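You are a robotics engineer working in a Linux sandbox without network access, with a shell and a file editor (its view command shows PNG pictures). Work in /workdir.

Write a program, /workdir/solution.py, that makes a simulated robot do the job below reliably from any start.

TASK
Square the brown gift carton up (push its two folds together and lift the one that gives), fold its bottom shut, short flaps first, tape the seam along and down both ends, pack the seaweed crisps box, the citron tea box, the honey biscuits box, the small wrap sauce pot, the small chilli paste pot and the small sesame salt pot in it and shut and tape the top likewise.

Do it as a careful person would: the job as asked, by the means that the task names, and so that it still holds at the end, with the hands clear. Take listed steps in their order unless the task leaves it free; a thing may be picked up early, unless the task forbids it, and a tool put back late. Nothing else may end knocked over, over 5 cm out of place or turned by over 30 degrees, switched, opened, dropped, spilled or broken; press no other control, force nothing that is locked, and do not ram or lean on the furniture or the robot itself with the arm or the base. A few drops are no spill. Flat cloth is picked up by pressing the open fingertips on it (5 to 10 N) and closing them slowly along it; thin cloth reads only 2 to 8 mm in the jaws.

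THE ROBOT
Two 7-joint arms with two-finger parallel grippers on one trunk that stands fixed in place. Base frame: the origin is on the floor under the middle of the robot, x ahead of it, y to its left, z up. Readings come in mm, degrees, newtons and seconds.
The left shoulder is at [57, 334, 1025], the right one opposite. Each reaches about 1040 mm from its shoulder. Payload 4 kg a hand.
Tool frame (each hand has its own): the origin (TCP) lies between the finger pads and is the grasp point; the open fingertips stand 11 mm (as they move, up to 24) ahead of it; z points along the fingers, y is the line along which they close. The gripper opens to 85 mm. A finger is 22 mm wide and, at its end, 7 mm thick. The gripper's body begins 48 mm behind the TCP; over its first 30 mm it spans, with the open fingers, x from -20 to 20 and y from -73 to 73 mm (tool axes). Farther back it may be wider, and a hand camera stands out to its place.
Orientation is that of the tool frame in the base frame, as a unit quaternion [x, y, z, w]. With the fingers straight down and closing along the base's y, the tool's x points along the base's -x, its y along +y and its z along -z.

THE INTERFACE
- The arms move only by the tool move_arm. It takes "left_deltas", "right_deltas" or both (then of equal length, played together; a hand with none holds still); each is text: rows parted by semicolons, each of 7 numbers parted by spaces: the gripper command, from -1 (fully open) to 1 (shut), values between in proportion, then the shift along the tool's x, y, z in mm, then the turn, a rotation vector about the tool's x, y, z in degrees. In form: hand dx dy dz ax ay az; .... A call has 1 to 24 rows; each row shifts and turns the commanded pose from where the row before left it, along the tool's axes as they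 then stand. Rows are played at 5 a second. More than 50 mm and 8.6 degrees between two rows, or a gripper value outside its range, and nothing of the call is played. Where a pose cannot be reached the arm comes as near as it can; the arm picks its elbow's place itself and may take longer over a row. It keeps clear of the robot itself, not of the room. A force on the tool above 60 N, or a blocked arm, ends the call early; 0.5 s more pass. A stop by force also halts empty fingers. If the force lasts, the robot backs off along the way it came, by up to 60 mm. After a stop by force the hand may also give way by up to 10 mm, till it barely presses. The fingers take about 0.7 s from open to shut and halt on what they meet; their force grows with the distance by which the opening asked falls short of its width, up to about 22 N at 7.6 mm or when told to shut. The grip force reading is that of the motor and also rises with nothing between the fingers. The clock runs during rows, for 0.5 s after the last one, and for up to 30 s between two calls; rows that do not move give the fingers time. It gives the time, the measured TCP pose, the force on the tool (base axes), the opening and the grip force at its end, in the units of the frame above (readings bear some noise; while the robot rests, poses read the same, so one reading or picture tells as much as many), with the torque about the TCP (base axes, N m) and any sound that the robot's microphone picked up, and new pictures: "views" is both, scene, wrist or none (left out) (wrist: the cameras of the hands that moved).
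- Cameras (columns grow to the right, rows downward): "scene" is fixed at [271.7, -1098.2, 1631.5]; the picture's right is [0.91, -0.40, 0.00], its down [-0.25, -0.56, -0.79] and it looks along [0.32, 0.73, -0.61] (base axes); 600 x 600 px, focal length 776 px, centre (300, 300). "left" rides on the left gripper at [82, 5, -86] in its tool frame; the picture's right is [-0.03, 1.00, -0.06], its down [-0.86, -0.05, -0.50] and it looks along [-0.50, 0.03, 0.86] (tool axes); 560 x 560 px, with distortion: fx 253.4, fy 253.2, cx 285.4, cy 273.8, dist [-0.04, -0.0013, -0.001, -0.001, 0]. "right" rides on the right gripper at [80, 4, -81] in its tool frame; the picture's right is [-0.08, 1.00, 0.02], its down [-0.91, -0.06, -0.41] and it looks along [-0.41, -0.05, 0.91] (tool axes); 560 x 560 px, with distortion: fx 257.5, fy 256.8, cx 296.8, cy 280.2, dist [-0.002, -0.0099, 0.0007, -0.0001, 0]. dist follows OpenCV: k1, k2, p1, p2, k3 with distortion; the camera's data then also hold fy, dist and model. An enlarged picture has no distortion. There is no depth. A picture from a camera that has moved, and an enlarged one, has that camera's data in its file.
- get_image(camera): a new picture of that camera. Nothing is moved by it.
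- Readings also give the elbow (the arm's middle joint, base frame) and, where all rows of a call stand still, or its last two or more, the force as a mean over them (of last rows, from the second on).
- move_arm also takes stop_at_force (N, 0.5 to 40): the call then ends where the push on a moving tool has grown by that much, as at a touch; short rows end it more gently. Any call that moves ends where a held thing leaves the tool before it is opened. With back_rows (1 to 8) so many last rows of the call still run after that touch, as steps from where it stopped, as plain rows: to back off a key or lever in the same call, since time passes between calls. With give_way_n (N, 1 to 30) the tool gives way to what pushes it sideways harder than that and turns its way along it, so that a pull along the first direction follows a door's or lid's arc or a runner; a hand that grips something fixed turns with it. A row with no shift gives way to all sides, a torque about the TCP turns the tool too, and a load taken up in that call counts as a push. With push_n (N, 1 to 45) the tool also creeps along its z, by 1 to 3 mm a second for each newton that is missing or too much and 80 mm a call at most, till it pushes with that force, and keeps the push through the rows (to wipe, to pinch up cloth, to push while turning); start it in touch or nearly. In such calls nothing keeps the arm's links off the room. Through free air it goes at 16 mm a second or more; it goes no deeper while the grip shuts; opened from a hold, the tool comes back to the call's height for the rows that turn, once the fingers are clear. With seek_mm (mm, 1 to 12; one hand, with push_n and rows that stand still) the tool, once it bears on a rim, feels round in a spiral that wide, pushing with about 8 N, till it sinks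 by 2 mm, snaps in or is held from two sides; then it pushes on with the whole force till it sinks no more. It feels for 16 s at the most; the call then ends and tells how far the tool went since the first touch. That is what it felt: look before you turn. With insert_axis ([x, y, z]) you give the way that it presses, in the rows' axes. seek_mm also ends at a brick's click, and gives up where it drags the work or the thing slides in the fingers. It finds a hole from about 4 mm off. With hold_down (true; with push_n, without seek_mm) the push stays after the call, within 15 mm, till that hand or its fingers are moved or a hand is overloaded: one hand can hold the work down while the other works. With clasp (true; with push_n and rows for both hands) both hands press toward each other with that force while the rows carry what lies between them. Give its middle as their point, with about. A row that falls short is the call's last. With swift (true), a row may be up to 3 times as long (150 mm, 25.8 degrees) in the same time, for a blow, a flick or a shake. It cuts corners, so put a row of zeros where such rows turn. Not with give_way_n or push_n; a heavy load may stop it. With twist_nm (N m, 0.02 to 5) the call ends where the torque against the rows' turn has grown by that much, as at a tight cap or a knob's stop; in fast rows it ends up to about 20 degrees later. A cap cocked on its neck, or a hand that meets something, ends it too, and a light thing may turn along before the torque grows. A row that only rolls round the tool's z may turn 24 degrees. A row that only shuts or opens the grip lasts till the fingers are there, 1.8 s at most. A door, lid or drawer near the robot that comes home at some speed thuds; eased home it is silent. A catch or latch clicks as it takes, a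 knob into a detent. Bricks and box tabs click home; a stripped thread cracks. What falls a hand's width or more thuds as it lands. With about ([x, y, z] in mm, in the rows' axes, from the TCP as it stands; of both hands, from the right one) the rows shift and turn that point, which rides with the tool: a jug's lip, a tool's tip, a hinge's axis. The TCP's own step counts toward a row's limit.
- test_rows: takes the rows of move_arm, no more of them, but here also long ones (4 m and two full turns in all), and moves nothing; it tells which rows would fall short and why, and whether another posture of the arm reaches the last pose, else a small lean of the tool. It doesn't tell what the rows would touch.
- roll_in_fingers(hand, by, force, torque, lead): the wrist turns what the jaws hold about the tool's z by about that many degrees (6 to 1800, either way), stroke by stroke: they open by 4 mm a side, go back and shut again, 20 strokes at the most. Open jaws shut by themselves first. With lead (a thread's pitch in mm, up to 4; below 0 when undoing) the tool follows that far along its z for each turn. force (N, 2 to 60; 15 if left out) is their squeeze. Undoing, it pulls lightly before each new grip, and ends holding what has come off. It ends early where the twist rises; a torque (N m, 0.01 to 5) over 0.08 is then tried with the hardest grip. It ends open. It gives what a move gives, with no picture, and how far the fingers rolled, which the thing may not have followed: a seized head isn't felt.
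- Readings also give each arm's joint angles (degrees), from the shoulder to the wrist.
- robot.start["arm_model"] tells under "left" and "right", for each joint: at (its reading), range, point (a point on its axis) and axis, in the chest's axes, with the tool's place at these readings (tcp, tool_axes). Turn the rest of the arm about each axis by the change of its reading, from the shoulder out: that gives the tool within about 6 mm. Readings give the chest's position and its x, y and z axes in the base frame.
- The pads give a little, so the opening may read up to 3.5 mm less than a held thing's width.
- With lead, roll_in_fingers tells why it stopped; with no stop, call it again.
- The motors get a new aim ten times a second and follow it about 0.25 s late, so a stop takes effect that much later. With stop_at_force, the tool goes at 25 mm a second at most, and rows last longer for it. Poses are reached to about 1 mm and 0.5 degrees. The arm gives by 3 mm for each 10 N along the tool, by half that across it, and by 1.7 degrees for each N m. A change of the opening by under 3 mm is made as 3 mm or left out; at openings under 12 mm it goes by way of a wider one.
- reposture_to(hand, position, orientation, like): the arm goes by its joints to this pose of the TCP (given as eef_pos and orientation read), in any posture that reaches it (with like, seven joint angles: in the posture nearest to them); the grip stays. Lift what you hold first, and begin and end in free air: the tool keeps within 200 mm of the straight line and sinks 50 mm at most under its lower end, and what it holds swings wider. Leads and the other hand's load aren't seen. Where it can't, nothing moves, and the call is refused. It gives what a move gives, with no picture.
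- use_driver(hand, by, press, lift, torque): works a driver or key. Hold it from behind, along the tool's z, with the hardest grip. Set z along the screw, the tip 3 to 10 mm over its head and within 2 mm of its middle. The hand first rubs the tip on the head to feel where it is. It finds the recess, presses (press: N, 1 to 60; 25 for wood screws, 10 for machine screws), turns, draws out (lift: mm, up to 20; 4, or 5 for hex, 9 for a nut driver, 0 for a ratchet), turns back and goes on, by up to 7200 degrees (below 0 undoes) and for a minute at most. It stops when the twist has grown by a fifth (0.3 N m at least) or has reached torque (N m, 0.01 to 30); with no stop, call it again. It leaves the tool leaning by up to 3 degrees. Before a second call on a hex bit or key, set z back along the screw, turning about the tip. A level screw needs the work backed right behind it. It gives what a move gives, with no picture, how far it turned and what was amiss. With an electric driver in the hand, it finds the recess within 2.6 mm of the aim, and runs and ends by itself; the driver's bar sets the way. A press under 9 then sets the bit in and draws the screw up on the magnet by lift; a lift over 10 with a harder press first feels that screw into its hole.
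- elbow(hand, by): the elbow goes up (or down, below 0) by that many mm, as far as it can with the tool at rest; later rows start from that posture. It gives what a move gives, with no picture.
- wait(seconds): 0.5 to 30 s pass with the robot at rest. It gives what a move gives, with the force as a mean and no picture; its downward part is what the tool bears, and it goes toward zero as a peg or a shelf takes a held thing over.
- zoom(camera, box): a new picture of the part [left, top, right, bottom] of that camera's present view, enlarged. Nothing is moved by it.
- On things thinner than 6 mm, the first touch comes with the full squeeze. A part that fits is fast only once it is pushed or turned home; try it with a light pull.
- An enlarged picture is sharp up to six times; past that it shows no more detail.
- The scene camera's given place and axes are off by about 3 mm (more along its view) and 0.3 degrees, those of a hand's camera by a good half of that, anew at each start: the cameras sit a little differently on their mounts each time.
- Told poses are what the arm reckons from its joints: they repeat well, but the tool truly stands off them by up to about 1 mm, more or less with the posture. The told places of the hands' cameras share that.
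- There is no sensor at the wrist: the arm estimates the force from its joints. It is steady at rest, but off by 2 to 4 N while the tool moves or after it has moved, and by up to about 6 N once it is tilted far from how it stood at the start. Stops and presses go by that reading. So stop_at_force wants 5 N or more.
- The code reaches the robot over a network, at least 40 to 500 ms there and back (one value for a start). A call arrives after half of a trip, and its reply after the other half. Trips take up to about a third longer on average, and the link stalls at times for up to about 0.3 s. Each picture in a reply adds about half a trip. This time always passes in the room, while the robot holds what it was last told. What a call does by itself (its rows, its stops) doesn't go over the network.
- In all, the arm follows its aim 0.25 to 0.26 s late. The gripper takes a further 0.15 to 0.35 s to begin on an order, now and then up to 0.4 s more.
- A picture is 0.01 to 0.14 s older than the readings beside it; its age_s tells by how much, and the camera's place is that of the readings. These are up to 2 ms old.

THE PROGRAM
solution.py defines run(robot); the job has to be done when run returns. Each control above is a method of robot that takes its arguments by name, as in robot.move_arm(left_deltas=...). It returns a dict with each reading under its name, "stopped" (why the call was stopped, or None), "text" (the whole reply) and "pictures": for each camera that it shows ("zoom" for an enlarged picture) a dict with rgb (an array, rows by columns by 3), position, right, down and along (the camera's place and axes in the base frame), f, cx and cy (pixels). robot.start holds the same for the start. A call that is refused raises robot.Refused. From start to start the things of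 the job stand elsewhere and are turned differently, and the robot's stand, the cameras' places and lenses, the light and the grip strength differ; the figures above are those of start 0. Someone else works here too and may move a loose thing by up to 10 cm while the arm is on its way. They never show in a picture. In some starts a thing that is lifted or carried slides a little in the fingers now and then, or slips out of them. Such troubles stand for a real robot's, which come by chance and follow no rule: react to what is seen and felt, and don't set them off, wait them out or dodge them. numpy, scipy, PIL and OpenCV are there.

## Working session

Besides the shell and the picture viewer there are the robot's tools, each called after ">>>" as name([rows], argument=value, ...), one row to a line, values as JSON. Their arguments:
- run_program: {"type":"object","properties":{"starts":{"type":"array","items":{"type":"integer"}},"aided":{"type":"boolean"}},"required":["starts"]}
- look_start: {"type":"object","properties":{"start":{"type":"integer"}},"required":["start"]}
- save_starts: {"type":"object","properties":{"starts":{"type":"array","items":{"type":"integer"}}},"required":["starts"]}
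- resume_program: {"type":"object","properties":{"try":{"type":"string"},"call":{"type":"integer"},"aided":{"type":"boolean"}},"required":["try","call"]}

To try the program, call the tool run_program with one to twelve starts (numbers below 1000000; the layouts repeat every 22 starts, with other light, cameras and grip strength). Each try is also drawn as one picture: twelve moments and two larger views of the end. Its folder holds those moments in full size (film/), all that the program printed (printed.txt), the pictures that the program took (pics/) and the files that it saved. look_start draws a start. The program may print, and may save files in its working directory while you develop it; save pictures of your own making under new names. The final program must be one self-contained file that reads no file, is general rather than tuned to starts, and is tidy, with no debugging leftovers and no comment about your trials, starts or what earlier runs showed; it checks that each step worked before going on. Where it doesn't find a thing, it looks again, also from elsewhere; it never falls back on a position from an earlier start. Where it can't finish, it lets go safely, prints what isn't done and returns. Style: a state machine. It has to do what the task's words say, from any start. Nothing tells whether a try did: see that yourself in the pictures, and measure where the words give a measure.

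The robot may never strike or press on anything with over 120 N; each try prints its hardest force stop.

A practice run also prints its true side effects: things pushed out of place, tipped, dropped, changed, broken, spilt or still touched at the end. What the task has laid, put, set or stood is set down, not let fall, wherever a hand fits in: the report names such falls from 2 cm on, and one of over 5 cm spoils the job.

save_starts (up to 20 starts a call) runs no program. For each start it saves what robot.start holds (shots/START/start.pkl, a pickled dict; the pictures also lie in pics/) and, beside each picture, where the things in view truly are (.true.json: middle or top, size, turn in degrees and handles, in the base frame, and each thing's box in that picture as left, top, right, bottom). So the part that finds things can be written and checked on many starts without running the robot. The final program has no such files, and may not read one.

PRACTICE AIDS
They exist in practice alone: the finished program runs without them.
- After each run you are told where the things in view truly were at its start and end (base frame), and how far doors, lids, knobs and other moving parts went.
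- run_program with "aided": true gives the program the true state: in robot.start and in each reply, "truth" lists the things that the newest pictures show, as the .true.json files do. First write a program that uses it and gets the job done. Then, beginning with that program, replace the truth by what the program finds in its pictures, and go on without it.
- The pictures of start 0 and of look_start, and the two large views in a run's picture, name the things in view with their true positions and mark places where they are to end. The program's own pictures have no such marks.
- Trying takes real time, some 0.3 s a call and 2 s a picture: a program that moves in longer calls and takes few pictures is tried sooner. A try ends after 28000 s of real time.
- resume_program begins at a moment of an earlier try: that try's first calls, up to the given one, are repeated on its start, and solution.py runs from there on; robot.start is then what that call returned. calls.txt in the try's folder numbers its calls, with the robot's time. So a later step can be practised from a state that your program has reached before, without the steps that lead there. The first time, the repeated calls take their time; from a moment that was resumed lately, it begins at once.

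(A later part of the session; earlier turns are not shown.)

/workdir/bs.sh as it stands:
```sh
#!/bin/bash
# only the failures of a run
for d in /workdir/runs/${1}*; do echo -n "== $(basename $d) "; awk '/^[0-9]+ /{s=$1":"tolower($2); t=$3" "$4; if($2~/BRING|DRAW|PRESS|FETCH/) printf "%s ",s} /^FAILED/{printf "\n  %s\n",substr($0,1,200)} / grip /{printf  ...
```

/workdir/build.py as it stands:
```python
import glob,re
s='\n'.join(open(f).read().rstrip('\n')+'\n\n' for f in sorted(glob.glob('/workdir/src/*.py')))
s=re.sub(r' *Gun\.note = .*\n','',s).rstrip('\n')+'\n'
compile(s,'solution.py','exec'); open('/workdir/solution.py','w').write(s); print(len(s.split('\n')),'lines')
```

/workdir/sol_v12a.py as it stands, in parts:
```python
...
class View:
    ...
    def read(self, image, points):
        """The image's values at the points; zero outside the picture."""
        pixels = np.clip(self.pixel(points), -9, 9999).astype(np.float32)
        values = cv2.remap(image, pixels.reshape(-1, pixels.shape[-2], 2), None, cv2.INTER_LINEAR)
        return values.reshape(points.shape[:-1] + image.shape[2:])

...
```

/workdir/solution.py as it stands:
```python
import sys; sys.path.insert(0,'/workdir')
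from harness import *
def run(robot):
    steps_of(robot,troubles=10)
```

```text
truly, at the end (base frame, mm): brown gift carton middle [722.0, -374.0, 790.0], turned -92.0 degrees; seaweed crisps box middle [639.0, -431.0, 804.0], turned -2.0 degrees; brown gift carton inside top [641.0, -371.0, 750.0], turned -92.0 degrees; citron tea box middle [640.0, -374.0, 800.0], turned -3.0 degrees; honey biscuits box middle [642.0, -313.0, 804.0], turned 178.0 degrees; small wrap sauce pot middle [642.0, -373.0, 764.0], turned -156.0 degrees; small chilli paste pot middle [642.0, -313.0, 768.0], turned 160.0 degrees; small sesame salt pot middle [639.0, -435.0, 768.0], turned -76.0 degrees; brown gift carton right top flap middle [637.0, -440.0, 832.0], turned to 89.9 degrees (shut 90.0, open 0.0); brown gift carton back top flap middle [599.0, -375.0, 836.0], turned to 90.0 degrees (shut 90.0, open 0.0); brown gift carton back wall middle [559.0, -373.0, 790.0], turned to 92.0 degrees (shut 90.0, open 0.0); brown gift carton right wall middle [637.0, -480.0, 790.0], turned to 88.0 degrees (shut 90.0, open 0.0); brown gift carton front top flap middle [682.0, -372.0, 835.0], turned to 90.2 degrees (shut 90.0, open 0.0); brown gift carton left top flap middle [644.0, -307.0, 832.0], turned to 89.9 degrees (shut 90.0, open 0.0); brown gift carton back bottom flap middle [599.0, -375.0, 744.0], turned to 90.0 degrees (shut 90.0, open 0.0); red tape gun middle [632.0, -688.0, 772.0], turned -4.0 degrees
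truly, parts that move: brown gift carton back bottom flap turns from 90 (shut) to 0 (open) degrees: 0 at the start, 0 to 90.3 on the way, 90 at the end; brown gift carton back wall turns from 90 (shut) to 0 (open) degrees: 178 at the start, 45 to 178 on the way, 92 at the end; brown gift carton front bottom flap turns from 90 (shut) to 0 (open) degrees: 0 at the start, -0.1 to 90.2 on the way, 90 at the end; brown gift carton left bottom flap turns from 90 (shut) to 0 (open) degrees: 0 at the start, 0 to 92 on the way, 89.7 at the end; brown gift carton left wall turns from 90 (shut) to 0 (open) degrees: 2 at the start, 2 to 91.2 on the way, 88 at the end; brown gift carton back top flap turns from 90 (shut) to 0 (open) degrees: 0 at the start, 0 to 90.3 on the way, 90 at the end; brown gift carton front top flap turns from 90 (shut) to 0 (open) degrees: 0 at the start, -0.3 to 90.3 on the way, 90.2 at the end; brown gift carton left top flap turns from 90 (shut) to 0 (open) degrees: 0 at the start, 0 to 92.3 on the way, 89.9 at the end

start 128: the program ran to its end; ended at 1415 s after 552 calls; force stops 0; side effects: none; picture: runs/084_start128/film.png
truly, at the start (base frame, mm): seaweed crisps box middle [736.0, 261.0, 759.0], turned 1.0 degrees; brown gift carton inside top [669.0, -49.0, 821.0], turned -106.0 degrees; citron tea box middle [760.0, 342.0, 759.0], turned 149.0 degrees; honey biscuits box middle [704.0, 197.0, 759.0], turned 10.0 degrees; small wrap sauce pot middle [641.0, 278.0, 759.0], turned 87.0 degrees; small chilli paste pot middle [626.0, 195.0, 759.0], turned 41.0 degrees; small sesame salt pot middle [674.0, 353.0, 759.0], turned 82.0 degrees; goods tray middle [694.0, 273.0, 743.0], turned 164.0 degrees; brown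 gift carton back bottom flap middle [580.0, -190.0, 749.0], turned to 0.0 degrees (shut 90.0, open 0.0); brown gift carton front bottom flap middle [624.0, -36.0, 739.0], turned to 0.0 degrees (shut 90.0, open 0.0); brown gift carton left bottom flap middle [635.0, -13.0, 746.0], turned to 0.0 degrees (shut 90.0, open 0.0); brown gift carton right bottom flap middle [577.0, -215.0, 742.0], turned to -0.0 degrees (shut 90.0, open 0.0)
truly, at the end (base frame, mm): brown gift carton middle [727.0, -128.0, 785.0], turned -86.0 degrees; seaweed crisps box middle [640.0, -79.0, 799.0], turned -177.0 degrees; brown gift carton inside top [645.0, -133.0, 745.0], turned -86.0 degrees; citron tea box middle [648.0, -197.0, 799.0], turned 3.0 degrees; honey biscuits box middle [644.0, -136.0, 795.0], turned 4.0 degrees; small wrap sauce pot middle [639.0, -74.0, 763.0], turned -164.0 degrees; small chilli paste pot middle [644.0, -136.0, 759.0], turned -97.0 degrees; small sesame salt pot middle [647.0, -201.0, 763.0], turned -23.0 degrees
truly, parts that move: brown gift carton back bottom flap turns from 90 (shut) to 0 (open) degrees: 0 at the start, 0 to 90.3 on the way, 90 at the end; brown gift carton front bottom flap turns from 90 (shut) to 0 (open) degrees: 0 at the start, 0 to 90.3 on the way, 90 at the end; brown gift carton left bottom flap turns from 90 (shut) to 0 (open) degrees: 0 at the start, 0 to 92.1 on the way, 89.7 at the end; brown gift carton right bottom flap turns from 90 (shut) to 0 (open) degrees: -0 at the start, -0 to 91.2 on the way, 89.7 at the end; brown gift carton right wall turns from 90 (shut) to 0 (open) degrees: 2 at the start, 2 to 135 on the way, 88 at the end; brown gift carton back wall turns from 90 (shut) to 0 (open) degrees: 178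 at the start, 45 to 178 on the way, 92 at the end; brown gift carton right top flap turns from 90 (shut) to 0 (open) degrees: -0 at the start, -0 to 92.2 on the way, 90 at the end; brown gift carton back top flap turns from 90 (shut) to 0 (open) degrees: 0 at the start, 0 to 90.3 on the way, 90.3 at the end

start 129: the program ran to its end; ended at 1126 s after 476 calls; force stops 0; side effects: none; picture: runs/084_start129/film.png
truly, at the start (base frame, mm): brown gift carton middle [670.0, -205.0, 732.0], turned -111.0 degrees; seaweed crisps box middle [623.0, 172.0, 752.0], turned 11.0 degrees; brown gift carton inside top [633.0, -190.0, 814.0], turned -111.0 degrees; citron tea box middle [643.0, 3.0, 752.0], turned -6.0 degrees; honey biscuits box middle [629.0, 98.0, 752.0], turned 166.0 degrees; small wrap sauce pot middle [702.0, 169.0, 752.0], turned -91.0 degrees; small chilli paste pot middle [706.0, 86.0, 752.0], turned -53.0 degrees; small sesame salt pot middle [735.0, 21.0, 752.0], turned 173.0 degrees; brown gift carton left bottom flap middle [602.0, -152.0, 739.0], turned to 0.0 degrees (shut 90.0, open 0.0); brown gift carton front bottom flap middle [590.0, -174.0, 732.0], turned to 0.0 degrees (shut 90.0, open 0.0); brown gift carton back bottom flap middle [532.0, -323.0, 742.0], turned to 0.0 degrees (shut 90.0, open 0.0); brown gift carton left wall middle [679.0, -181.0, 739.0], turned to 2.0 degrees (shut 90.0, open 0.0); brown gift carton back wall middle [613.0, -354.0, 742.0], turned to 178.0 degrees (shut 90.0, open 0.0); goods tray middle [664.0, 96.0, 736.0], turned 7.0 degrees; brown gift carton left top flap middle [756.0, -211.0, 739.0], turned to 0.0 degrees (shut 90.0, open 0.0); brown gift carton front top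 flap middle [751.0, -236.0, 732.0], turned to 0.0 degrees (shut 90.0, open 0.0)
truly, at the end (base frame, mm): brown gift carton middle [728.0, -261.0, 778.0], turned -91.0 degrees; seaweed crisps box middle [645.0, -320.0, 792.0], turned 178.0 degrees; brown gift carton inside top [646.0, -259.0, 738.0], turned -91.0 degrees; citron tea box middle [645.0, -263.0, 790.0], turned 179.0 degrees; honey biscuits box middle [647.0, -204.0, 792.0], turned 178.0 degrees; small wrap sauce pot middle [645.0, -323.0, 756.0], turned 149.0 degrees; small chilli paste pot middle [647.0, -201.0, 756.0], turned -11.0 degrees; small sesame salt pot middle [646.0, -259.0, 754.0], turned 105.0 degrees; brown gift carton right top flap middle [643.0, -328.0, 820.0], turned to 90.0 degrees (shut 90.0, open 0.0); brown gift carton right wall middle [643.0, -369.0, 778.0], turned to 88.0 degrees (shut 90.0, open 0.0); brown gift carton back top flap middle [605.0, -264.0, 823.0], turned to 90.3 degrees (shut 90.0, open 0.0); brown gift carton back wall middle [564.0, -263.0, 778.0], turned to 92.0 degrees (shut 90.0, open 0.0); brown gift carton front top flap middle [687.0, -260.0, 823.0], turned to 90.3 degrees (shut 90.0, open 0.0)
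truly, parts that move: brown gift carton left bottom flap turns from 90 (shut) to 0 (open) degrees: 0 at the start, 0 to 91.5 on the way, 89.7 at the end; brown gift carton front bottom flap turns from 90 (shut) to 0 (open) degrees: 0 at the start, -0.1 to 90.3 on the way, 90 at the end; brown gift carton back bottom flap turns from 90 (shut) to 0 (open) degrees: 0 at the start, 0 to 90.3 on the way, 90 at the end; brown gift carton left wall turns from 90 (shut) to 0 (open) degrees: 2 at the start, 2 to 91.6 on the way, 88 at the end; brown gift carton back wall turns from 90 (shut) to 0 (open) degrees: 178 at the start, 45 to 178 on the way, 92 at the end; brown gift carton left top flap turns from 90 (shut) to 0 (open) degrees: 0 at the start, 0 to 91.7 on the way, 90 at the end; brown gift carton front top flap turns from 90 (shut) to 0 (open) degrees: 0 at the start, -1.1 to 90.3 on the way, 90.3 at the end; brown gift carton back top flap turns from 90 (shut) to 0 (open) degrees: 0 at the start, 0 to 90.3 on the way, 90.3 at the end

start 130: the program ran to its end; ended at 1229 s after 536 calls; force stops 0; side effects: none; picture: runs/084_start130/film.png
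truly, at the start (base frame, mm): brown gift carton middle [672.0, -316.0, 734.0], turned -124.0 degrees; seaweed crisps box middle [799.0, -65.0, 754.0], turned 126.0 degrees; brown gift carton inside top [640.0, -294.0, 815.0], turned -124.0 degrees; citron tea box middle [711.0, -60.0, 754.0], turned 84.0 degrees; honey biscuits box middle [629.0, -47.0, 754.0], turned -102.0 degrees; small wrap sauce pot middle [740.0, 17.0, 754.0], turned 63.0 degrees; small chilli paste pot middle [812.0, 16.0, 754.0], turned -68.0 degrees; small sesame salt pot middle [647.0, 37.0, 754.0], turned 103.0 degrees; brown gift carton back bottom flap middle [512.0, -400.0, 743.0], turned to 0.0 degrees (shut 90.0, open 0.0); brown gift carton front bottom flap middle [601.0, -267.0, 734.0], turned to 0.0 degrees (shut 90.0, open 0.0); brown gift carton left bottom flap middle [618.0, -249.0, 740.0], turned to 0.0 degrees (shut 90.0, open 0.0); brown gift carton right bottom flap middle [501.0, -423.0, 736.0], turned to -0.0 degrees (shut 90.0, open 0.0); brown gift carton back wall middle [583.0, -448.0, 743.0], turned to 178.0 degrees (shut 90.0, open 0.0); brown gift carton left wall middle [686.0, -295.0, 740.0], turned to 2.0 degrees (shut 90.0, open 0.0); brown gift carton right wall middle [569.0, -469.0, 736.0], turned to 2.0 degrees (shut 90.0, open 0.0); brown gift carton back top flap middle [655.0, -496.0, 743.0], turned to 0.0 degrees (shut 90.0, open 0.0)
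truly, at the end (base frame, mm): brown gift carton middle [711.0, -332.0, 779.0], turned -92.0 degrees; seaweed crisps box middle [629.0, -331.0, 789.0], turned 178.0 degrees; brown gift carton inside top [629.0, -329.0, 740.0], turned -92.0 degrees; citron tea box middle [631.0, -272.0, 793.0], turned 178.0 degrees; honey biscuits box middle [627.0, -392.0, 793.0], turned 178.0 degrees; small wrap sauce pot middle [630.0, -332.0, 753.0], turned -65.0 degrees; small chilli paste pot middle [632.0, -270.0, 757.0], turned -34.0 degrees; small sesame salt pot middle [627.0, -392.0, 757.0], turned -124.0 degrees; brown gift carton right top flap middle [625.0, -398.0, 821.0], turned to 90.0 degrees (shut 90.0, open 0.0); brown gift carton back top flap middle [588.0, -333.0, 825.0], turned to 90.3 degrees (shut 90.0, open 0.0); brown gift carton right wall middle [625.0, -439.0, 779.0], turned to 88.0 degrees (shut 90.0, open 0.0); brown gift carton back wall middle [547.0, -331.0, 779.0], turned to 92.0 degrees (shut 90.0, open 0.0); brown gift carton front top flap middle [670.0, -331.0, 825.0], turned to 90.3 degrees (shut 90.0, open 0.0); brown gift carton right bottom flap middle [625.0, -398.0, 737.0], turned to 89.7 degrees (shut 90.0, open 0.0); brown gift carton left top flap middle [633.0, -266.0, 821.0], turned to 90.0 degrees (shut 90.0, open 0.0); brown gift carton back bottom flap middle [588.0, -333.0, 734.0], turned to 90.0 degrees (shut 90.0, open 0.0)
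truly, parts that move: brown gift carton back bottom flap turns from 90 (shut) to 0 (open) degrees: 0 at the start, 0 to 90.3 on the way, 90 at the end; brown gift carton front bottom flap turns from 90 (shut) to 0 (open) degrees: 0 at the start, -0.3 to 90.3 on the way, 90 at the end; brown gift carton left bottom flap turns from 90 (shut) to 0 (open) degrees: 0 at the start, 0 to 90.9 on the way, 89.7 at the end; brown gift carton right bottom flap turns from 90 (shut) to 0 (open) degrees: -0 at the start, -0 to 91.1 on the way, 89.7 at the end; brown gift carton back wall turns from 90 (shut) to 0 (open) degrees: 178 at the start, 45 to 178 on the way, 92 at the end; brown gift carton left wall turns from 90 (shut) to 0 (open) degrees: 2 at the start, 2 to 90.7 on the way, 88 at the end; brown gift carton right wall turns from 90 (shut) to 0 (open) degrees: 2 at the start, 2 to 135 on the way, 88 at the end; brown gift carton back top flap turns from 90 (shut) to 0 (open) degrees: 0 at the start, -0.1 to 90.3 on the way, 90.3 at the end

start 131: the program ran to its end; ended at 1518 s after 649 calls; force stops 0; side effects: none; picture: runs/084_start131/film.png
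truly, at the start (base frame, mm): brown gift carton middle [655.0, -278.0, 751.0], turned -70.0 degrees; seaweed crisps box middle [630.0, 51.0, 771.0], turned -85.0 degrees; brown gift carton inside top [618.0, -291.0, 833.0], turned -70.0 degrees; citron tea box middle [786.0, -12.0, 771.0], turned 61.0 degrees; honey biscuits box middle [711.0, 24.0, 771.0], turned 7.0 degrees; small wrap sauce pot middle [612.0, -28.0, 771.0], turned -38.0 degrees; small chilli paste pot middle [740.0, -89.0, 771.0], turned -52.0 degrees; small sesame salt pot middle [676.0, -49.0, 771.0], turned 14.0 degrees; goods tray middle [698.0, -17.0, 755.0], turned -108.0 degrees; brown gift carton left bottom flap middle [569.0, -283.0, 758.0], turned to 0.0 degrees (shut 90.0, open 0.0); brown gift carton front bottom flap middle [574.0, -308.0, 751.0], turned to 0.0 degrees (shut 90.0, open 0.0); brown gift carton left wall middle [646.0, -254.0, 758.0], turned to 2.0 degrees (shut 90.0, open 0.0); brown gift carton left top flap middle [724.0, -226.0, 758.0], turned to 0.0 degrees (shut 90.0, open 0.0)
truly, at the end (base frame, mm): brown gift carton middle [713.0, -301.0, 797.0], turned -92.0 degrees; seaweed crisps box middle [628.0, -358.0, 811.0], turned 178.0 degrees; brown gift carton inside top [631.0, -297.0, 757.0], turned -92.0 degrees; citron tea box middle [630.0, -301.0, 809.0], turned -2.0 degrees; honey biscuits box middle [634.0, -239.0, 811.0], turned 178.0 degrees; small wrap sauce pot middle [628.0, -361.0, 775.0], turned 115.0 degrees; small chilli paste pot middle [632.0, -298.0, 773.0], turned -165.0 degrees; small sesame salt pot middle [633.0, -238.0, 775.0], turned -25.0 degrees; brown gift carton right top flap middle [627.0, -366.0, 839.0], turned to 90.0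 degrees (shut 90.0, open 0.0); brown gift carton back top flap middle [590.0, -301.0, 842.0], turned to 90.1 degrees (shut 90.0, open 0.0); brown gift carton right wall middle [627.0, -406.0, 797.0], turned to 88.1 degrees (shut 90.0, open 0.0); brown gift carton back wall middle [549.0, -299.0, 797.0], turned to 91.9 degrees (shut 90.0, open 0.0); brown gift carton front top flap middle [672.0, -299.0, 842.0], turned to 90.3 degrees (shut 90.0, open 0.0); red tape gun middle [671.0, -663.0, 778.0], turned -20.0 degrees; brown gift carton left top flap middle [635.0, -234.0, 839.0], turned to 90.0 degrees (shut 90.0, open 0.0); brown gift carton back bottom flap middle [590.0, -301.0, 751.0], turned to 90.0 degrees (shut 90.0, open 0.0)
truly, parts that move: brown gift carton left bottom flap turns from 90 (shut) to 0 (open) degrees: 0 at the start, 0 to 91.1 on the way, 89.7 at the end; brown gift carton front bottom flap turns from 90 (shut) to 0 (open) degrees: 0 at the start, -0.5 to 90.3 on the way, 90 at the end; brown gift carton left wall turns from 90 (shut) to 0 (open) degrees: 2 at the start, 2 to 91.5 on the way, 88.1 at the end; brown gift carton left top flap turns from 90 (shut) to 0 (open) degrees: 0 at the start, 0 to 92.9 on the way, 90 at the end; brown gift carton back bottom flap turns from 90 (shut) to 0 (open) degrees: 0 at the start, 0 to 90.3 on the way, 90 at the end; brown gift carton back wall turns from 90 (shut) to 0 (open) degrees: 178 at the start, 45 to 178 on the way, 91.9 at the end; brown gift carton back top flap turns from 90 (shut) to 0 (open) degrees: 0 at the start, 0 to 90.3 on the way, 90.1 at the end; brown gift carton front top flap turns from 90 (shut) to 0 (open) degrees: 0 at the start, -0.1 to 90.3 on the way, 90.3 at the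 end
```

```bash
cd /workdir && ./bs.sh 084; grep -h STRAY runs/084*/log.txt | awk '$3>11' | cut -c1-150; grep -h STRAY runs/084*/log.txt | wc -l;  grep -h REFUSED runs/084*/log.txt | wc -l; grep -c repo runs/084*/moves.txt | head -3
```

```text
== 084_start121 (0.8) (0.4) 478:end t=1262 real=1573
== 084_start122 (0.5) 
  FAILED 285 Trouble('the pot is not where it was') pack:651 pick_up:668 g:54 confirm:130
(0.6) 556:end t=1291 real=1604
== 084_start123 (0.4) (0.7) 510:end t=1412 real=1694
== 084_start124 (0.2) (0.1) 549:end t=1371 real=1675
== 084_start125 (5.2) (0.6) 529:end t=1356 real=1656
== 084_start126 (-0.3) (-0.1) 496:end t=1250 real=1578
== 084_start127 (0.9) (-0.0) 537:end t=1242 real=1519
== 084_start128 (0.4) (0.3) 551:end t=1415 real=1679
== 084_start129 (0.0) (-0.3) 476:end t=1126 real=1431
== 084_start130 (1.8) 
  FAILED 259 Trouble('the left hand has lost what it held') pack:651 pick_up:672 go:199 move:176 heed:190
(0.0) 535:end t=1229 real=1538
== 084_start131 
  FAILED 175 Trouble('the right hand has lost what it held') tape:452 reach:63 approach:285 travel:357 heed:190
183:fetch_gun 212:fetch_gun 234:press_flaps (0.1) (-0.3) 645:end t=1518 real=1836
   57 STRAY 12 left inspect:62 [75. 44. 39. 99. 31. -2. -114.] [75. 44. 39. 99. 20. -1. -102.]
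   174 STRAY 13 right tape:452 [-83. 68. -70. 96. -49. -3. 8.] [-82. 68. -70. 96. -37. -3. -4.]
47
24
runs/084_start121/moves.txt:130
runs/084_start122/moves.txt:147
runs/084_start123/moves.txt:136
```

```bash
cd /workdir && python3 build.py && wc -l solution.py && grep -n "harness\|\.note\|open(\|pickle\|truth" solution.py | head; python3 -c "import ast;ast.parse(open('solution.py').read())"; cp solution.py sol_v13a.py; head -60 solution.py
```

```text
2060 lines
2059 solution.py
"""Square up a flat gift carton, shut and tape its bottom, pack six goods, shut and tape its top.

Lengths are in mm and angles in degrees. A pose is a pair (position, rotation matrix) in the base frame.
Everything is found with the hand cameras, by fitting the edges of simple models to their pictures.
"""
import re
from collections import Counter, namedtuple
from contextlib import suppress
from copy import deepcopy
from itertools import product

import cv2
import numpy as np
from scipy.spatial.transform import Rotation

HANDS = ('left', 'right')
SIDE = {'left': -1, 'right': 1}
OTHER = {'left': 'right', 'right': 'left'}
X, Y, UP = np.eye(3)


class Trouble(Exception):
    """A step did not come off."""


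# ---------------------------------------------------------------- geometry

Solid = namedtuple('Solid', 'centre axes half')


def sind(angle):
    return np.sin(np.radians(angle))


def cosd(angle):
    return np.cos(np.radians(angle))


def norm(vector):
    return np.linalg.norm(vector, axis=-1)


def unit(vector):
    vector = np.asarray(vector, float)
    return vector / norm(vector)[..., None]


def turn(axis, angle):
    return Rotation.from_rotvec(unit(axis) * np.radians(angle)).as_matrix()


def heading(yaw):
    return np.array([cosd(yaw), sind(yaw), 0.0])


def yaw_of(vector):
    return np.degrees(np.arctan2(vector[1], vector[0]))


def frame(z, x):
```

>>> run_program(starts=[132,133,134,135,136,137,138,139,140,141,142])

```text
start 132: the program ran to its end; ended at 1053 s after 506 calls; force stops 0; side effects: gift citron was dropped, not set down; picture: runs/085_start132/film.png
truly, at the start (base frame, mm): seaweed crisps box middle [714.0, 94.0, 758.0], turned -153.0 degrees; brown gift carton inside top [667.0, -229.0, 820.0], turned -92.0 degrees; citron tea box middle [692.0, 20.0, 758.0], turned 162.0 degrees; honey biscuits box middle [742.0, 186.0, 758.0], turned 159.0 degrees; small wrap sauce pot middle [634.0, 134.0, 758.0], turned 110.0 degrees; small chilli paste pot middle [665.0, 199.0, 758.0], turned 37.0 degrees; small sesame salt pot middle [613.0, 52.0, 758.0], turned 158.0 degrees; brown gift carton left bottom flap middle [625.0, -202.0, 745.0], turned to 0.0 degrees (shut 90.0, open 0.0); brown gift carton front bottom flap middle [620.0, -227.0, 738.0], turned to 0.0 degrees (shut 90.0, open 0.0); brown gift carton left wall middle [707.0, -205.0, 745.0], turned to 2.0 degrees (shut 90.0, open 0.0); brown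 gift carton back bottom flap middle [614.0, -387.0, 748.0], turned to 0.0 degrees (shut 90.0, open 0.0); brown gift carton right bottom flap middle [617.0, -412.0, 741.0], turned to -0.0 degrees (shut 90.0, open 0.0); brown gift carton back wall middle [701.0, -390.0, 748.0], turned to 178.0 degrees (shut 90.0, open 0.0); brown gift carton left top flap middle [789.0, -208.0, 745.0], turned to 0.0 degrees (shut 90.0, open 0.0); brown gift carton right wall middle [700.0, -415.0, 741.0], turned to 2.0 degrees (shut 90.0, open 0.0); brown gift carton front top flap middle [792.0, -233.0, 738.0], turned to 0.0 degrees (shut 90.0, open 0.0)
truly, at the end (base frame, mm): brown gift carton middle [741.0, -233.0, 784.0], turned -91.0 degrees; seaweed crisps box middle [714.0, 94.0, 758.0], turned -153.0 degrees; brown gift carton inside top [660.0, -231.0, 744.0], turned -91.0 degrees; citron tea box middle [929.0, -57.0, 759.0], turned -74.0 degrees; honey biscuits box middle [742.0, 186.0, 758.0], turned 159.0 degrees; small wrap sauce pot middle [660.0, -171.0, 762.0], turned -176.0 degrees; small chilli paste pot middle [658.0, -299.0, 762.0], turned -83.0 degrees; small sesame salt pot middle [661.0, -232.0, 760.0], turned 70.0 degrees; brown gift carton back top flap middle [579.0, -236.0, 870.0], turned to 1.2 degrees (shut 90.0, open 0.0); brown gift carton right top flap middle [658.0, -341.0, 866.0], turned to -0.0 degrees (shut 90.0, open 0.0); brown gift carton left top flap middle [661.0, -128.0, 866.0], turned to 0.0 degrees (shut 90.0, open 0.0); brown gift carton front top flap middle [741.0, -233.0, 870.0], turned to 0.1 degrees (shut 90.0, open 0.0); brown gift carton back wall middle [578.0, -236.0, 784.0], turned to 92.4 degrees (shut 90.0, open 0.0);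 brown gift carton right wall middle [658.0, -341.0, 784.0], turned to 87.6 degrees (shut 90.0, open 0.0); goods tray middle [682.0, 112.0, 742.0], turned 169.0 degrees; brown gift carton left wall middle [661.0, -128.0, 784.0], turned to 87.6 degrees (shut 90.0, open 0.0)
truly, parts that move: brown gift carton left bottom flap turns from 90 (shut) to 0 (open) degrees: 0 at the start, 0 to 92.2 on the way, 89.9 at the end; brown gift carton front bottom flap turns from 90 (shut) to 0 (open) degrees: 0 at the start, -0.4 to 90.3 on the way, 90.2 at the end; brown gift carton left wall turns from 90 (shut) to 0 (open) degrees: 2 at the start, 2 to 135 on the way, 87.6 at the end; brown gift carton back bottom flap turns from 90 (shut) to 0 (open) degrees: 0 at the start, 0 to 90.3 on the way, 90.2 at the end; brown gift carton right bottom flap turns from 90 (shut) to 0 (open) degrees: -0 at the start, -0 to 91.2 on the way, 89.9 at the end; brown gift carton back wall turns from 90 (shut) to 0 (open) degrees: 178 at the start, 45 to 178 on the way, 92.4 at the end; brown gift carton left top flap turns from 90 (shut) to 0 (open) degrees: 0 at the start, 0 to 0 on the way, 0 at the end; brown gift carton right wall turns from 90 (shut) to 0 (open) degrees: 2 at the start, 2 to 135 on the way, 87.6 at the end
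Trouble in pack: the box is not to be seen in the carton
Trouble in pack: the box is not where it was
Trouble in pack: the box is not properly between the fingers
Trouble in pack: the box is not properly between the fingers
Trouble in pack: the box is not properly between the fingers
Not done: packing 3 of the six goods; shutting and taping its top.

start 133: the program ran to its end; ended at 1302 s after 511 calls; force stops 0; side effects: none; picture: runs/085_start133/film.png
truly, at the start (base frame, mm): brown gift carton middle [568.0, -277.0, 736.0], turned -86.0 degrees; seaweed crisps box middle [611.0, -18.0, 756.0], turned 73.0 degrees; brown gift carton inside top [528.0, -280.0, 818.0], turned -86.0 degrees; citron tea box middle [684.0, -15.0, 756.0], turned -86.0 degrees; honey biscuits box middle [761.0, -20.0, 756.0], turned 72.0 degrees; small wrap sauce pot middle [761.0, -110.0, 756.0], turned 91.0 degrees; small chilli paste pot middle [693.0, -95.0, 756.0], turned -102.0 degrees; small sesame salt pot middle [612.0, -99.0, 756.0], turned 130.0 degrees; brown gift carton left bottom flap middle [484.0, -258.0, 743.0], turned to 0.0 degrees (shut 90.0, open 0.0); brown gift carton front bottom flap middle [482.0, -283.0, 736.0], turned to 0.0 degrees (shut 90.0, open 0.0); brown gift carton left wall middle [566.0, -252.0, 743.0], turned to 2.0 degrees (shut 90.0, open 0.0); brown gift carton back bottom flap middle [492.0, -443.0, 745.0], turned to 0.0 degrees (shut 90.0, open 0.0); goods tray middle [685.0, -59.0, 740.0], turned -89.0 degrees; brown gift carton back wall middle [578.0, -437.0, 745.0], turned to 178.0 degrees (shut 90.0, open 0.0); brown gift carton right bottom flap middle [498.0, -467.0, 739.0], turned to -0.0 degrees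 (shut 90.0, open 0.0); brown gift carton left top flap middle [649.0, -247.0, 743.0], turned to 0.0 degrees (shut 90.0, open 0.0)
truly, at the end (base frame, mm): brown gift carton middle [673.0, -351.0, 782.0], turned -92.0 degrees; seaweed crisps box middle [592.0, -292.0, 795.0], turned -2.0 degrees; citron tea box middle [588.0, -411.0, 795.0], turned 178.0 degrees; honey biscuits box middle [590.0, -354.0, 793.0], turned 179.0 degrees; small wrap sauce pot middle [593.0, -349.0, 757.0], turned -82.0 degrees; small chilli paste pot middle [588.0, -412.0, 759.0], turned 84.0 degrees; small sesame salt pot middle [593.0, -291.0, 759.0], turned 153.0 degrees; brown gift carton right top flap middle [588.0, -417.0, 823.0], turned to 90.0 degrees (shut 90.0, open 0.0); brown gift carton back top flap middle [550.0, -352.0, 827.0], turned to 90.3 degrees (shut 90.0, open 0.0); brown gift carton right wall middle [588.0, -458.0, 782.0], turned to 88.0 degrees (shut 90.0, open 0.0); brown gift carton back wall middle [510.0, -351.0, 782.0], turned to 92.0 degrees (shut 90.0, open 0.0); brown gift carton front top flap middle [633.0, -349.0, 827.0], turned to 90.3 degrees (shut 90.0, open 0.0); brown gift carton left top flap middle [595.0, -285.0, 823.0], turned to 90.0 degrees (shut 90.0, open 0.0); red tape gun middle [611.0, -636.0, 763.0], turned -37.0 degrees; brown gift carton front bottom flap middle [633.0, -349.0, 736.0], turned to 90.0 degrees (shut 90.0, open 0.0); brown gift carton left wall middle [595.0, -244.0, 782.0], turned to 88.0 degrees (shut 90.0, open 0.0)
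truly, parts that move: brown gift carton left bottom flap turns from 90 (shut) to 0 (open) degrees: 0 at the start, 0 to 91.5 on the way, 89.7 at the end; brown gift carton front bottom flap turns from 90 (shut) to 0 (open) degrees: 0 at the start, 0 to 90.3 on the way, 90 at the end; brown gift carton left wall turns from 90 (shut) to 0 (open) degrees: 2 at the start, 2 to 91.3 on the way, 88 at the end; brown gift carton back bottom flap turns from 90 (shut) to 0 (open) degrees: 0 at the start, 0 to 90.3 on the way, 90 at the end; brown gift carton back wall turns from 90 (shut) to 0 (open) degrees: 178 at the start, 45 to 178 on the way, 92 at the end; brown gift carton right bottom flap turns from 90 (shut) to 0 (open) degrees: -0 at the start, -0 to 91.4 on the way, 89.7 at the end; brown gift carton left top flap turns from 90 (shut) to 0 (open) degrees: 0 at the start, 0 to 91.9 on the way, 90 at the end; brown gift carton right wall turns from 90 (shut) to 0 (open) degrees: 2 at the start, 2 to 135 on the way, 88 at the end
The carton is packed, shut and taped.

start 134: the program ran to its end; ended at 1207 s after 532 calls; force stops 0; side effects: none; picture: runs/085_start134/film.png
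truly, at the start (base frame, mm): brown gift carton middle [669.0, -205.0, 748.0], turned -92.0 degrees; seaweed crisps box middle [694.0, 50.0, 768.0], turned 136.0 degrees; brown gift carton inside top [629.0, -204.0, 830.0], turned -92.0 degrees; citron tea box middle [765.0, 76.0, 768.0], turned -46.0 degrees; honey biscuits box middle [617.0, 16.0, 768.0], turned 133.0 degrees; small wrap sauce pot middle [651.0, 115.0, 768.0], turned 30.0 degrees; small chilli paste pot middle [725.0, 161.0, 768.0], turned 15.0 degrees; small sesame salt pot middle [579.0, 106.0, 768.0], turned 179.0 degrees; brown gift carton back bottom flap middle [576.0, -361.0, 757.0], turned to 0.0 degrees (shut 90.0, open 0.0); brown gift carton front bottom flap middle [583.0, -202.0, 748.0], turned to 0.0 degrees (shut 90.0, open 0.0); brown gift carton back wall middle [662.0, -365.0, 757.0], turned to 178.0 degrees (shut 90.0, open 0.0); brown gift carton left bottom flap middle [588.0, -177.0, 755.0], turned to 0.0 degrees (shut 90.0, open 0.0); brown gift carton left wall middle [670.0, -180.0, 755.0], turned to 2.0 degrees (shut 90.0, open 0.0); brown gift carton back top flap middle [749.0, -368.0, 757.0], turned to 0.0 degrees (shut 90.0, open 0.0); brown gift carton front top flap middle [755.0, -209.0, 748.0], turned to 0.0 degrees (shut 90.0, open 0.0); brown gift carton left top flap middle [752.0, -183.0, 755.0], turned to 0.0 degrees (shut 90.0, open 0.0)
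truly, at the end (base frame, mm): brown gift carton middle [726.0, -273.0, 794.0], turned -92.0 degrees; seaweed crisps box middle [646.0, -214.0, 807.0], turned 178.0 degrees; brown gift carton inside top [645.0, -270.0, 754.0], turned -92.0 degrees; citron tea box middle [642.0, -334.0, 807.0], turned 178.0 degrees; honey biscuits box middle [645.0, -273.0, 804.0], turned -2.0 degrees; small wrap sauce pot middle [647.0, -213.0, 771.0], turned 25.0 degrees; small chilli paste pot middle [642.0, -334.0, 771.0], turned -56.0 degrees; small sesame salt pot middle [646.0, -273.0, 768.0], turned 28.0 degrees; brown gift carton right top flap middle [641.0, -339.0, 835.0], turned to 90.0 degrees (shut 90.0, open 0.0); brown gift carton right wall middle [640.0, -380.0, 794.0], turned to 88.0 degrees (shut 90.0, open 0.0); brown gift carton back top flap middle [603.0, -274.0, 839.0], turned to 90.3 degrees (shut 90.0, open 0.0); brown gift carton back wall middle [563.0, -273.0, 794.0], turned to 92.0 degrees (shut 90.0, open 0.0); brown gift carton front top flap middle [686.0, -272.0, 839.0], turned to 90.3 degrees (shut 90.0, open 0.0); red tape gun middle [723.0, -568.0, 775.0], turned 6.0 degrees
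truly, parts that move: brown gift carton back bottom flap turns from 90 (shut) to 0 (open) degrees: 0 at the start, 0 to 90.3 on the way, 90 at the end; brown gift carton front bottom flap turns from 90 (shut) to 0 (open) degrees: 0 at the start, -0.3 to 90.3 on the way, 90 at the end; brown gift carton back wall turns from 90 (shut) to 0 (open) degrees: 178 at the start, 45 to 178 on the way, 92 at the end; brown gift carton left bottom flap turns from 90 (shut) to 0 (open) degrees: 0 at the start, 0 to 91.9 on the way, 89.7 at the end; brown gift carton left wall turns from 90 (shut) to 0 (open) degrees: 2 at the start, 2 to 91.6 on the way, 88 at the end; brown gift carton back top flap turns from 90 (shut) to 0 (open) degrees: 0 at the start, 0 to 90.3 on the way, 90.3 at the end; brown gift carton front top flap turns from 90 (shut) to 0 (open) degrees: 0 at the start, -0.8 to 90.3 on the way, 90.3 at the end; brown gift carton left top flap turns from 90 (shut) to 0 (open) degrees: 0 at the start, 0 to 92.3 on the way, 90 at the end
Trouble in pack: the right hand met something on its way
The carton is packed, shut and taped.

start 135: the program ran to its end; ended at 1592 s after 664 calls; force stops 0; side effects: none; picture: runs/085_start135/film.png
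truly, at the start (base frame, mm): brown gift carton middle [630.0, -364.0, 735.0], turned -102.0 degrees; seaweed crisps box middle [736.0, -89.0, 755.0], turned -132.0 degrees; brown gift carton inside top [591.0, -356.0, 817.0], turned -102.0 degrees; citron tea box middle [691.0, -151.0, 755.0], turned 145.0 degrees; honey biscuits box middle [761.0, -7.0, 755.0], turned -25.0 degrees; small wrap sauce pot middle [692.0, 34.0, 755.0], turned -154.0 degrees; small chilli paste pot middle [629.0, -97.0, 755.0], turned 115.0 degrees; small sesame salt pot middle [650.0, -27.0, 755.0], turned 130.0 degrees; brown gift carton left bottom flap middle [555.0, -323.0, 742.0], turned to 0.0 degrees (shut 90.0, open 0.0); brown gift carton front bottom flap middle [546.0, -346.0, 735.0], turned to 0.0 degrees (shut 90.0, open 0.0); brown gift carton left wall middle [635.0, -340.0, 742.0], turned to 2.0 degrees (shut 90.0, open 0.0); brown gift carton back bottom flap middle [513.0, -503.0, 744.0], turned to 0.0 degrees (shut 90.0, open 0.0); brown gift carton back wall middle [598.0, -521.0, 744.0], turned to 178.0 degrees (shut 90.0, open 0.0); brown gift carton left top flap middle [716.0, -356.0, 742.0], turned to 0.0 degrees (shut 90.0, open 0.0); brown gift carton front top flap middle [715.0, -382.0, 735.0], turned to 0.0 degrees (shut 90.0, open 0.0)
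truly, at the end (base frame, mm): brown gift carton middle [690.0, -379.0, 780.0], turned -91.0 degrees; seaweed crisps box middle [608.0, -319.0, 794.0], turned -1.0 degrees; honey biscuits box middle [607.0, -436.0, 794.0], turned 180.0 degrees; small wrap sauce pot middle [607.0, -442.0, 758.0], turned 122.0 degrees; small sesame salt pot middle [611.0, -313.0, 758.0], turned 92.0 degrees; brown gift carton right top flap middle [607.0, -445.0, 822.0], turned to 90.0 degrees (shut 90.0, open 0.0); brown gift carton back top flap middle [567.0, -378.0, 826.0], turned to 90.3 degrees (shut 90.0, open 0.0); brown gift carton back wall middle [526.0, -378.0, 780.0], turned to 90.3 degrees (shut 90.0, open 0.0); brown gift carton right wall middle [607.0, -485.0, 780.0], turned to 89.7 degrees (shut 90.0, open 0.0); brown gift carton front top flap middle [649.0, -379.0, 826.0], turned to 90.3 degrees (shut 90.0, open 0.0); brown gift carton left top flap middle [609.0, -312.0, 822.0], turned to 90.0 degrees (shut 90.0, open 0.0); red tape gun middle [603.0, -721.0, 762.0], turned -36.0 degrees; brown gift carton left wall middle [609.0, -272.0, 780.0], turned to 89.7 degrees (shut 90.0, open 0.0); brown gift carton left bottom flap middle [609.0, -312.0, 739.0], turned to 89.7 degrees (shut 90.0, open 0.0)
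truly, parts that move: brown gift carton left bottom flap turns from 90 (shut) to 0 (open) degrees: 0 at the start, 0 to 91.8 on the way, 89.7 at the end; brown gift carton front bottom flap turns from 90 (shut) to 0 (open) degrees: 0 at the start, -0.8 to 90.3 on the way, 90 at the end; brown gift carton left wall turns from 90 (shut) to 0 (open) degrees: 2 at the start, 2 to 91.2 on the way, 89.7 at the end; brown gift carton back bottom flap turns from 90 (shut) to 0 (open) degrees: 0 at the start, 0 to 90.3 on the way, 90 at the end; brown gift carton back wall turns from 90 (shut) to 0 (open) degrees: 178 at the start, 45 to 178 on the way, 90.3 at the end; brown gift carton left top flap turns from 90 (shut) to 0 (open) degrees: 0 at the start, 0 to 92.8 on the way, 90 at the end; brown gift carton front top flap turns from 90 (shut) to 0 (open) degrees: 0 at the start, -0.5 to 90.3 on the way, 90.3 at the end; brown gift carton back top flap turns from 90 (shut) to 0 (open) degrees: 0 at the start, 0 to 90.3 on the way, 90.3 at the end
Trouble in tape: the right hand finds nothing to press on
The carton is packed, shut and taped.

start 136: the program ran to its end; ended at 1285 s after 575 calls; force stops 0; side effects: none; picture: runs/085_start136/film.png
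truly, at the start (base frame, mm): brown gift carton middle [707.0, -177.0, 739.0], turned -115.0 degrees; seaweed crisps box middle [648.0, 124.0, 759.0], turned 72.0 degrees; brown gift carton inside top [671.0, -160.0, 821.0], turned -115.0 degrees; citron tea box middle [826.0, 124.0, 759.0], turned 170.0 degrees; honey biscuits box middle [735.0, 111.0, 759.0], turned 77.0 degrees; small wrap sauce pot middle [718.0, 37.0, 759.0], turned -138.0 degrees; small chilli paste pot middle [793.0, 10.0, 759.0], turned 89.0 degrees; small sesame salt pot middle [651.0, 42.0, 759.0], turned 96.0 degrees; brown gift carton back bottom flap middle [561.0, -285.0, 749.0], turned to 0.0 degrees (shut 90.0, open 0.0); brown gift carton front bottom flap middle [628.0, -140.0, 739.0], turned to 0.0 degrees (shut 90.0, open 0.0); brown gift carton left bottom flap middle [643.0, -119.0, 746.0], turned to 0.0 degrees (shut 90.0, open 0.0); brown gift carton right bottom flap middle [554.0, -310.0, 742.0], turned to -0.0 degrees (shut 90.0, open 0.0); brown gift carton back wall middle [639.0, -322.0, 749.0], turned to 178.0 degrees (shut 90.0, open 0.0); brown gift carton left wall middle [717.0, -154.0, 746.0], turned to 2.0 degrees (shut 90.0, open 0.0); brown gift carton back top flap middle [717.0, -358.0, 749.0], turned to 0.0 degrees (shut 90.0, open 0.0); brown gift carton left top flap middle [792.0, -189.0, 746.0], turned to 0.0 degrees (shut 90.0, open 0.0)
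truly, at the end (base frame, mm): brown gift carton middle [751.0, -230.0, 785.0], turned -92.0 degrees; seaweed crisps box middle [670.0, -286.0, 798.0], turned -2.0 degrees; brown gift carton inside top [669.0, -228.0, 745.0], turned -92.0 degrees; citron tea box middle [673.0, -173.0, 798.0], turned -2.0 degrees; honey biscuits box middle [669.0, -223.0, 795.0], turned -1.0 degrees; small wrap sauce pot middle [671.0, -168.0, 762.0], turned -98.0 degrees; small chilli paste pot middle [671.0, -230.0, 760.0], turned 56.0 degrees; small sesame salt pot middle [669.0, -293.0, 762.0], turned -40.0 degrees; brown gift carton right top flap middle [666.0, -296.0, 826.0], turned to 90.0 degrees (shut 90.0, open 0.0); brown gift carton right wall middle [666.0, -337.0, 785.0], turned to 88.0 degrees (shut 90.0, open 0.0); brown gift carton back top flap middle [628.0, -232.0, 830.0], turned to 90.3 degrees (shut 90.0, open 0.0); red tape gun middle [716.0, -517.0, 766.0], turned 2.0 degrees; brown gift carton back wall middle [587.0, -231.0, 785.0], turned to 92.0 degrees (shut 90.0, open 0.0)
truly, parts that move: brown gift carton back bottom flap turns from 90 (shut) to 0 (open) degrees: 0 at the start, 0 to 90.3 on the way, 90 at the end; brown gift carton front bottom flap turns from 90 (shut) to 0 (open) degrees: 0 at the start, -0.8 to 90.3 on the way, 90 at the end; brown gift carton left bottom flap turns from 90 (shut) to 0 (open) degrees: 0 at the start, 0 to 92.1 on the way, 89.7 at the end; brown gift carton right bottom flap turns from 90 (shut) to 0 (open) degrees: -0 at the start, -0 to 91.8 on the way, 89.7 at the end; brown gift carton back wall turns from 90 (shut) to 0 (open) degrees: 178 at the start, 45 to 178 on the way, 92 at the end; brown gift carton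 left wall turns from 90 (shut) to 0 (open) degrees: 2 at the start, 2 to 90.4 on the way, 88 at the end; brown gift carton back top flap turns from 90 (shut) to 0 (open) degrees: 0 at the start, 0 to 90.3 on the way, 90.3 at the end; brown gift carton left top flap turns from 90 (shut) to 0 (open) degrees: 0 at the start, 0 to 91.5 on the way, 90 at the end
Trouble in pack: the box has not come up with the hand
The carton is packed, shut and taped.

start 137: the program ran to its end; ended at 1357 s after 559 calls; force stops 0; side effects: none; picture: runs/085_start137/film.png
truly, at the start (base frame, mm): brown gift carton middle [667.0, -29.0, 733.0], turned -75.0 degrees; seaweed crisps box middle [733.0, 252.0, 753.0], turned -114.0 degrees; brown gift carton inside top [629.0, -39.0, 814.0], turned -75.0 degrees; citron tea box middle [689.0, 304.0, 753.0], turned -125.0 degrees; honey biscuits box middle [629.0, 355.0, 753.0], turned -125.0 degrees; small wrap sauce pot middle [563.0, 309.0, 753.0], turned 130.0 degrees; small chilli paste pot middle [667.0, 198.0, 753.0], turned 165.0 degrees; small sesame salt pot middle [613.0, 255.0, 753.0], turned 48.0 degrees; goods tray middle [657.0, 274.0, 737.0], turned -137.0 degrees; brown gift carton left bottom flap middle [581.0, -26.0, 739.0], turned to 0.0 degrees (shut 90.0, open 0.0); brown gift carton front bottom flap middle [584.0, -51.0, 733.0], turned to 0.0 degrees (shut 90.0, open 0.0); brown gift carton left wall middle [661.0, -5.0, 739.0], turned to 2.0 degrees (shut 90.0, open 0.0); brown gift carton back bottom flap middle [625.0, -206.0, 742.0], turned to 0.0 degrees (shut 90.0, open 0.0)
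truly, at the end (base frame, mm): brown gift carton middle [746.0, -137.0, 778.0], turned -87.0 degrees; seaweed crisps box middle [664.0, -142.0, 788.0], turned -177.0 degrees; brown gift carton inside top [664.0, -141.0, 739.0], turned -87.0 degrees; citron tea box middle [661.0, -87.0, 792.0], turned -178.0 degrees; honey biscuits box middle [668.0, -204.0, 792.0], turned -178.0 degrees; small wrap sauce pot middle [668.0, -202.0, 756.0], turned 114.0 degrees; small chilli paste pot middle [664.0, -143.0, 752.0], turned 34.0 degrees; small sesame salt pot middle [661.0, -83.0, 756.0], turned 144.0 degrees
truly, parts that move: brown gift carton left bottom flap turns from 90 (shut) to 0 (open) degrees: 0 at the start, 0 to 91.8 on the way, 89.7 at the end; brown gift carton front bottom flap turns from 90 (shut) to 0 (open) degrees: 0 at the start, -0.4 to 90.3 on the way, 90 at the end; brown gift carton left wall turns from 90 (shut) to 0 (open) degrees: 2 at the start, 2 to 90.6 on the way, 88 at the end; brown gift carton back bottom flap turns from 90 (shut) to 0 (open) degrees: 0 at the start, 0 to 90.3 on the way, 90 at the end; brown gift carton right bottom flap turns from 90 (shut) to 0 (open) degrees: -0 at the start, -0 to 91.9 on the way, 89.7 at the end; brown gift carton back wall turns from 90 (shut) to 0 (open) degrees: 178 at the start, 45 to 178 on the way, 92 at the end; brown gift carton right wall turns from 90 (shut) to 0 (open) degrees: 2 at the start, 2 to 135 on the way, 88 at the end; brown gift carton back top flap turns from 90 (shut) to 0 (open) degrees: 0 at the start, 0 to 90.3 on the way, 90.3 at the end
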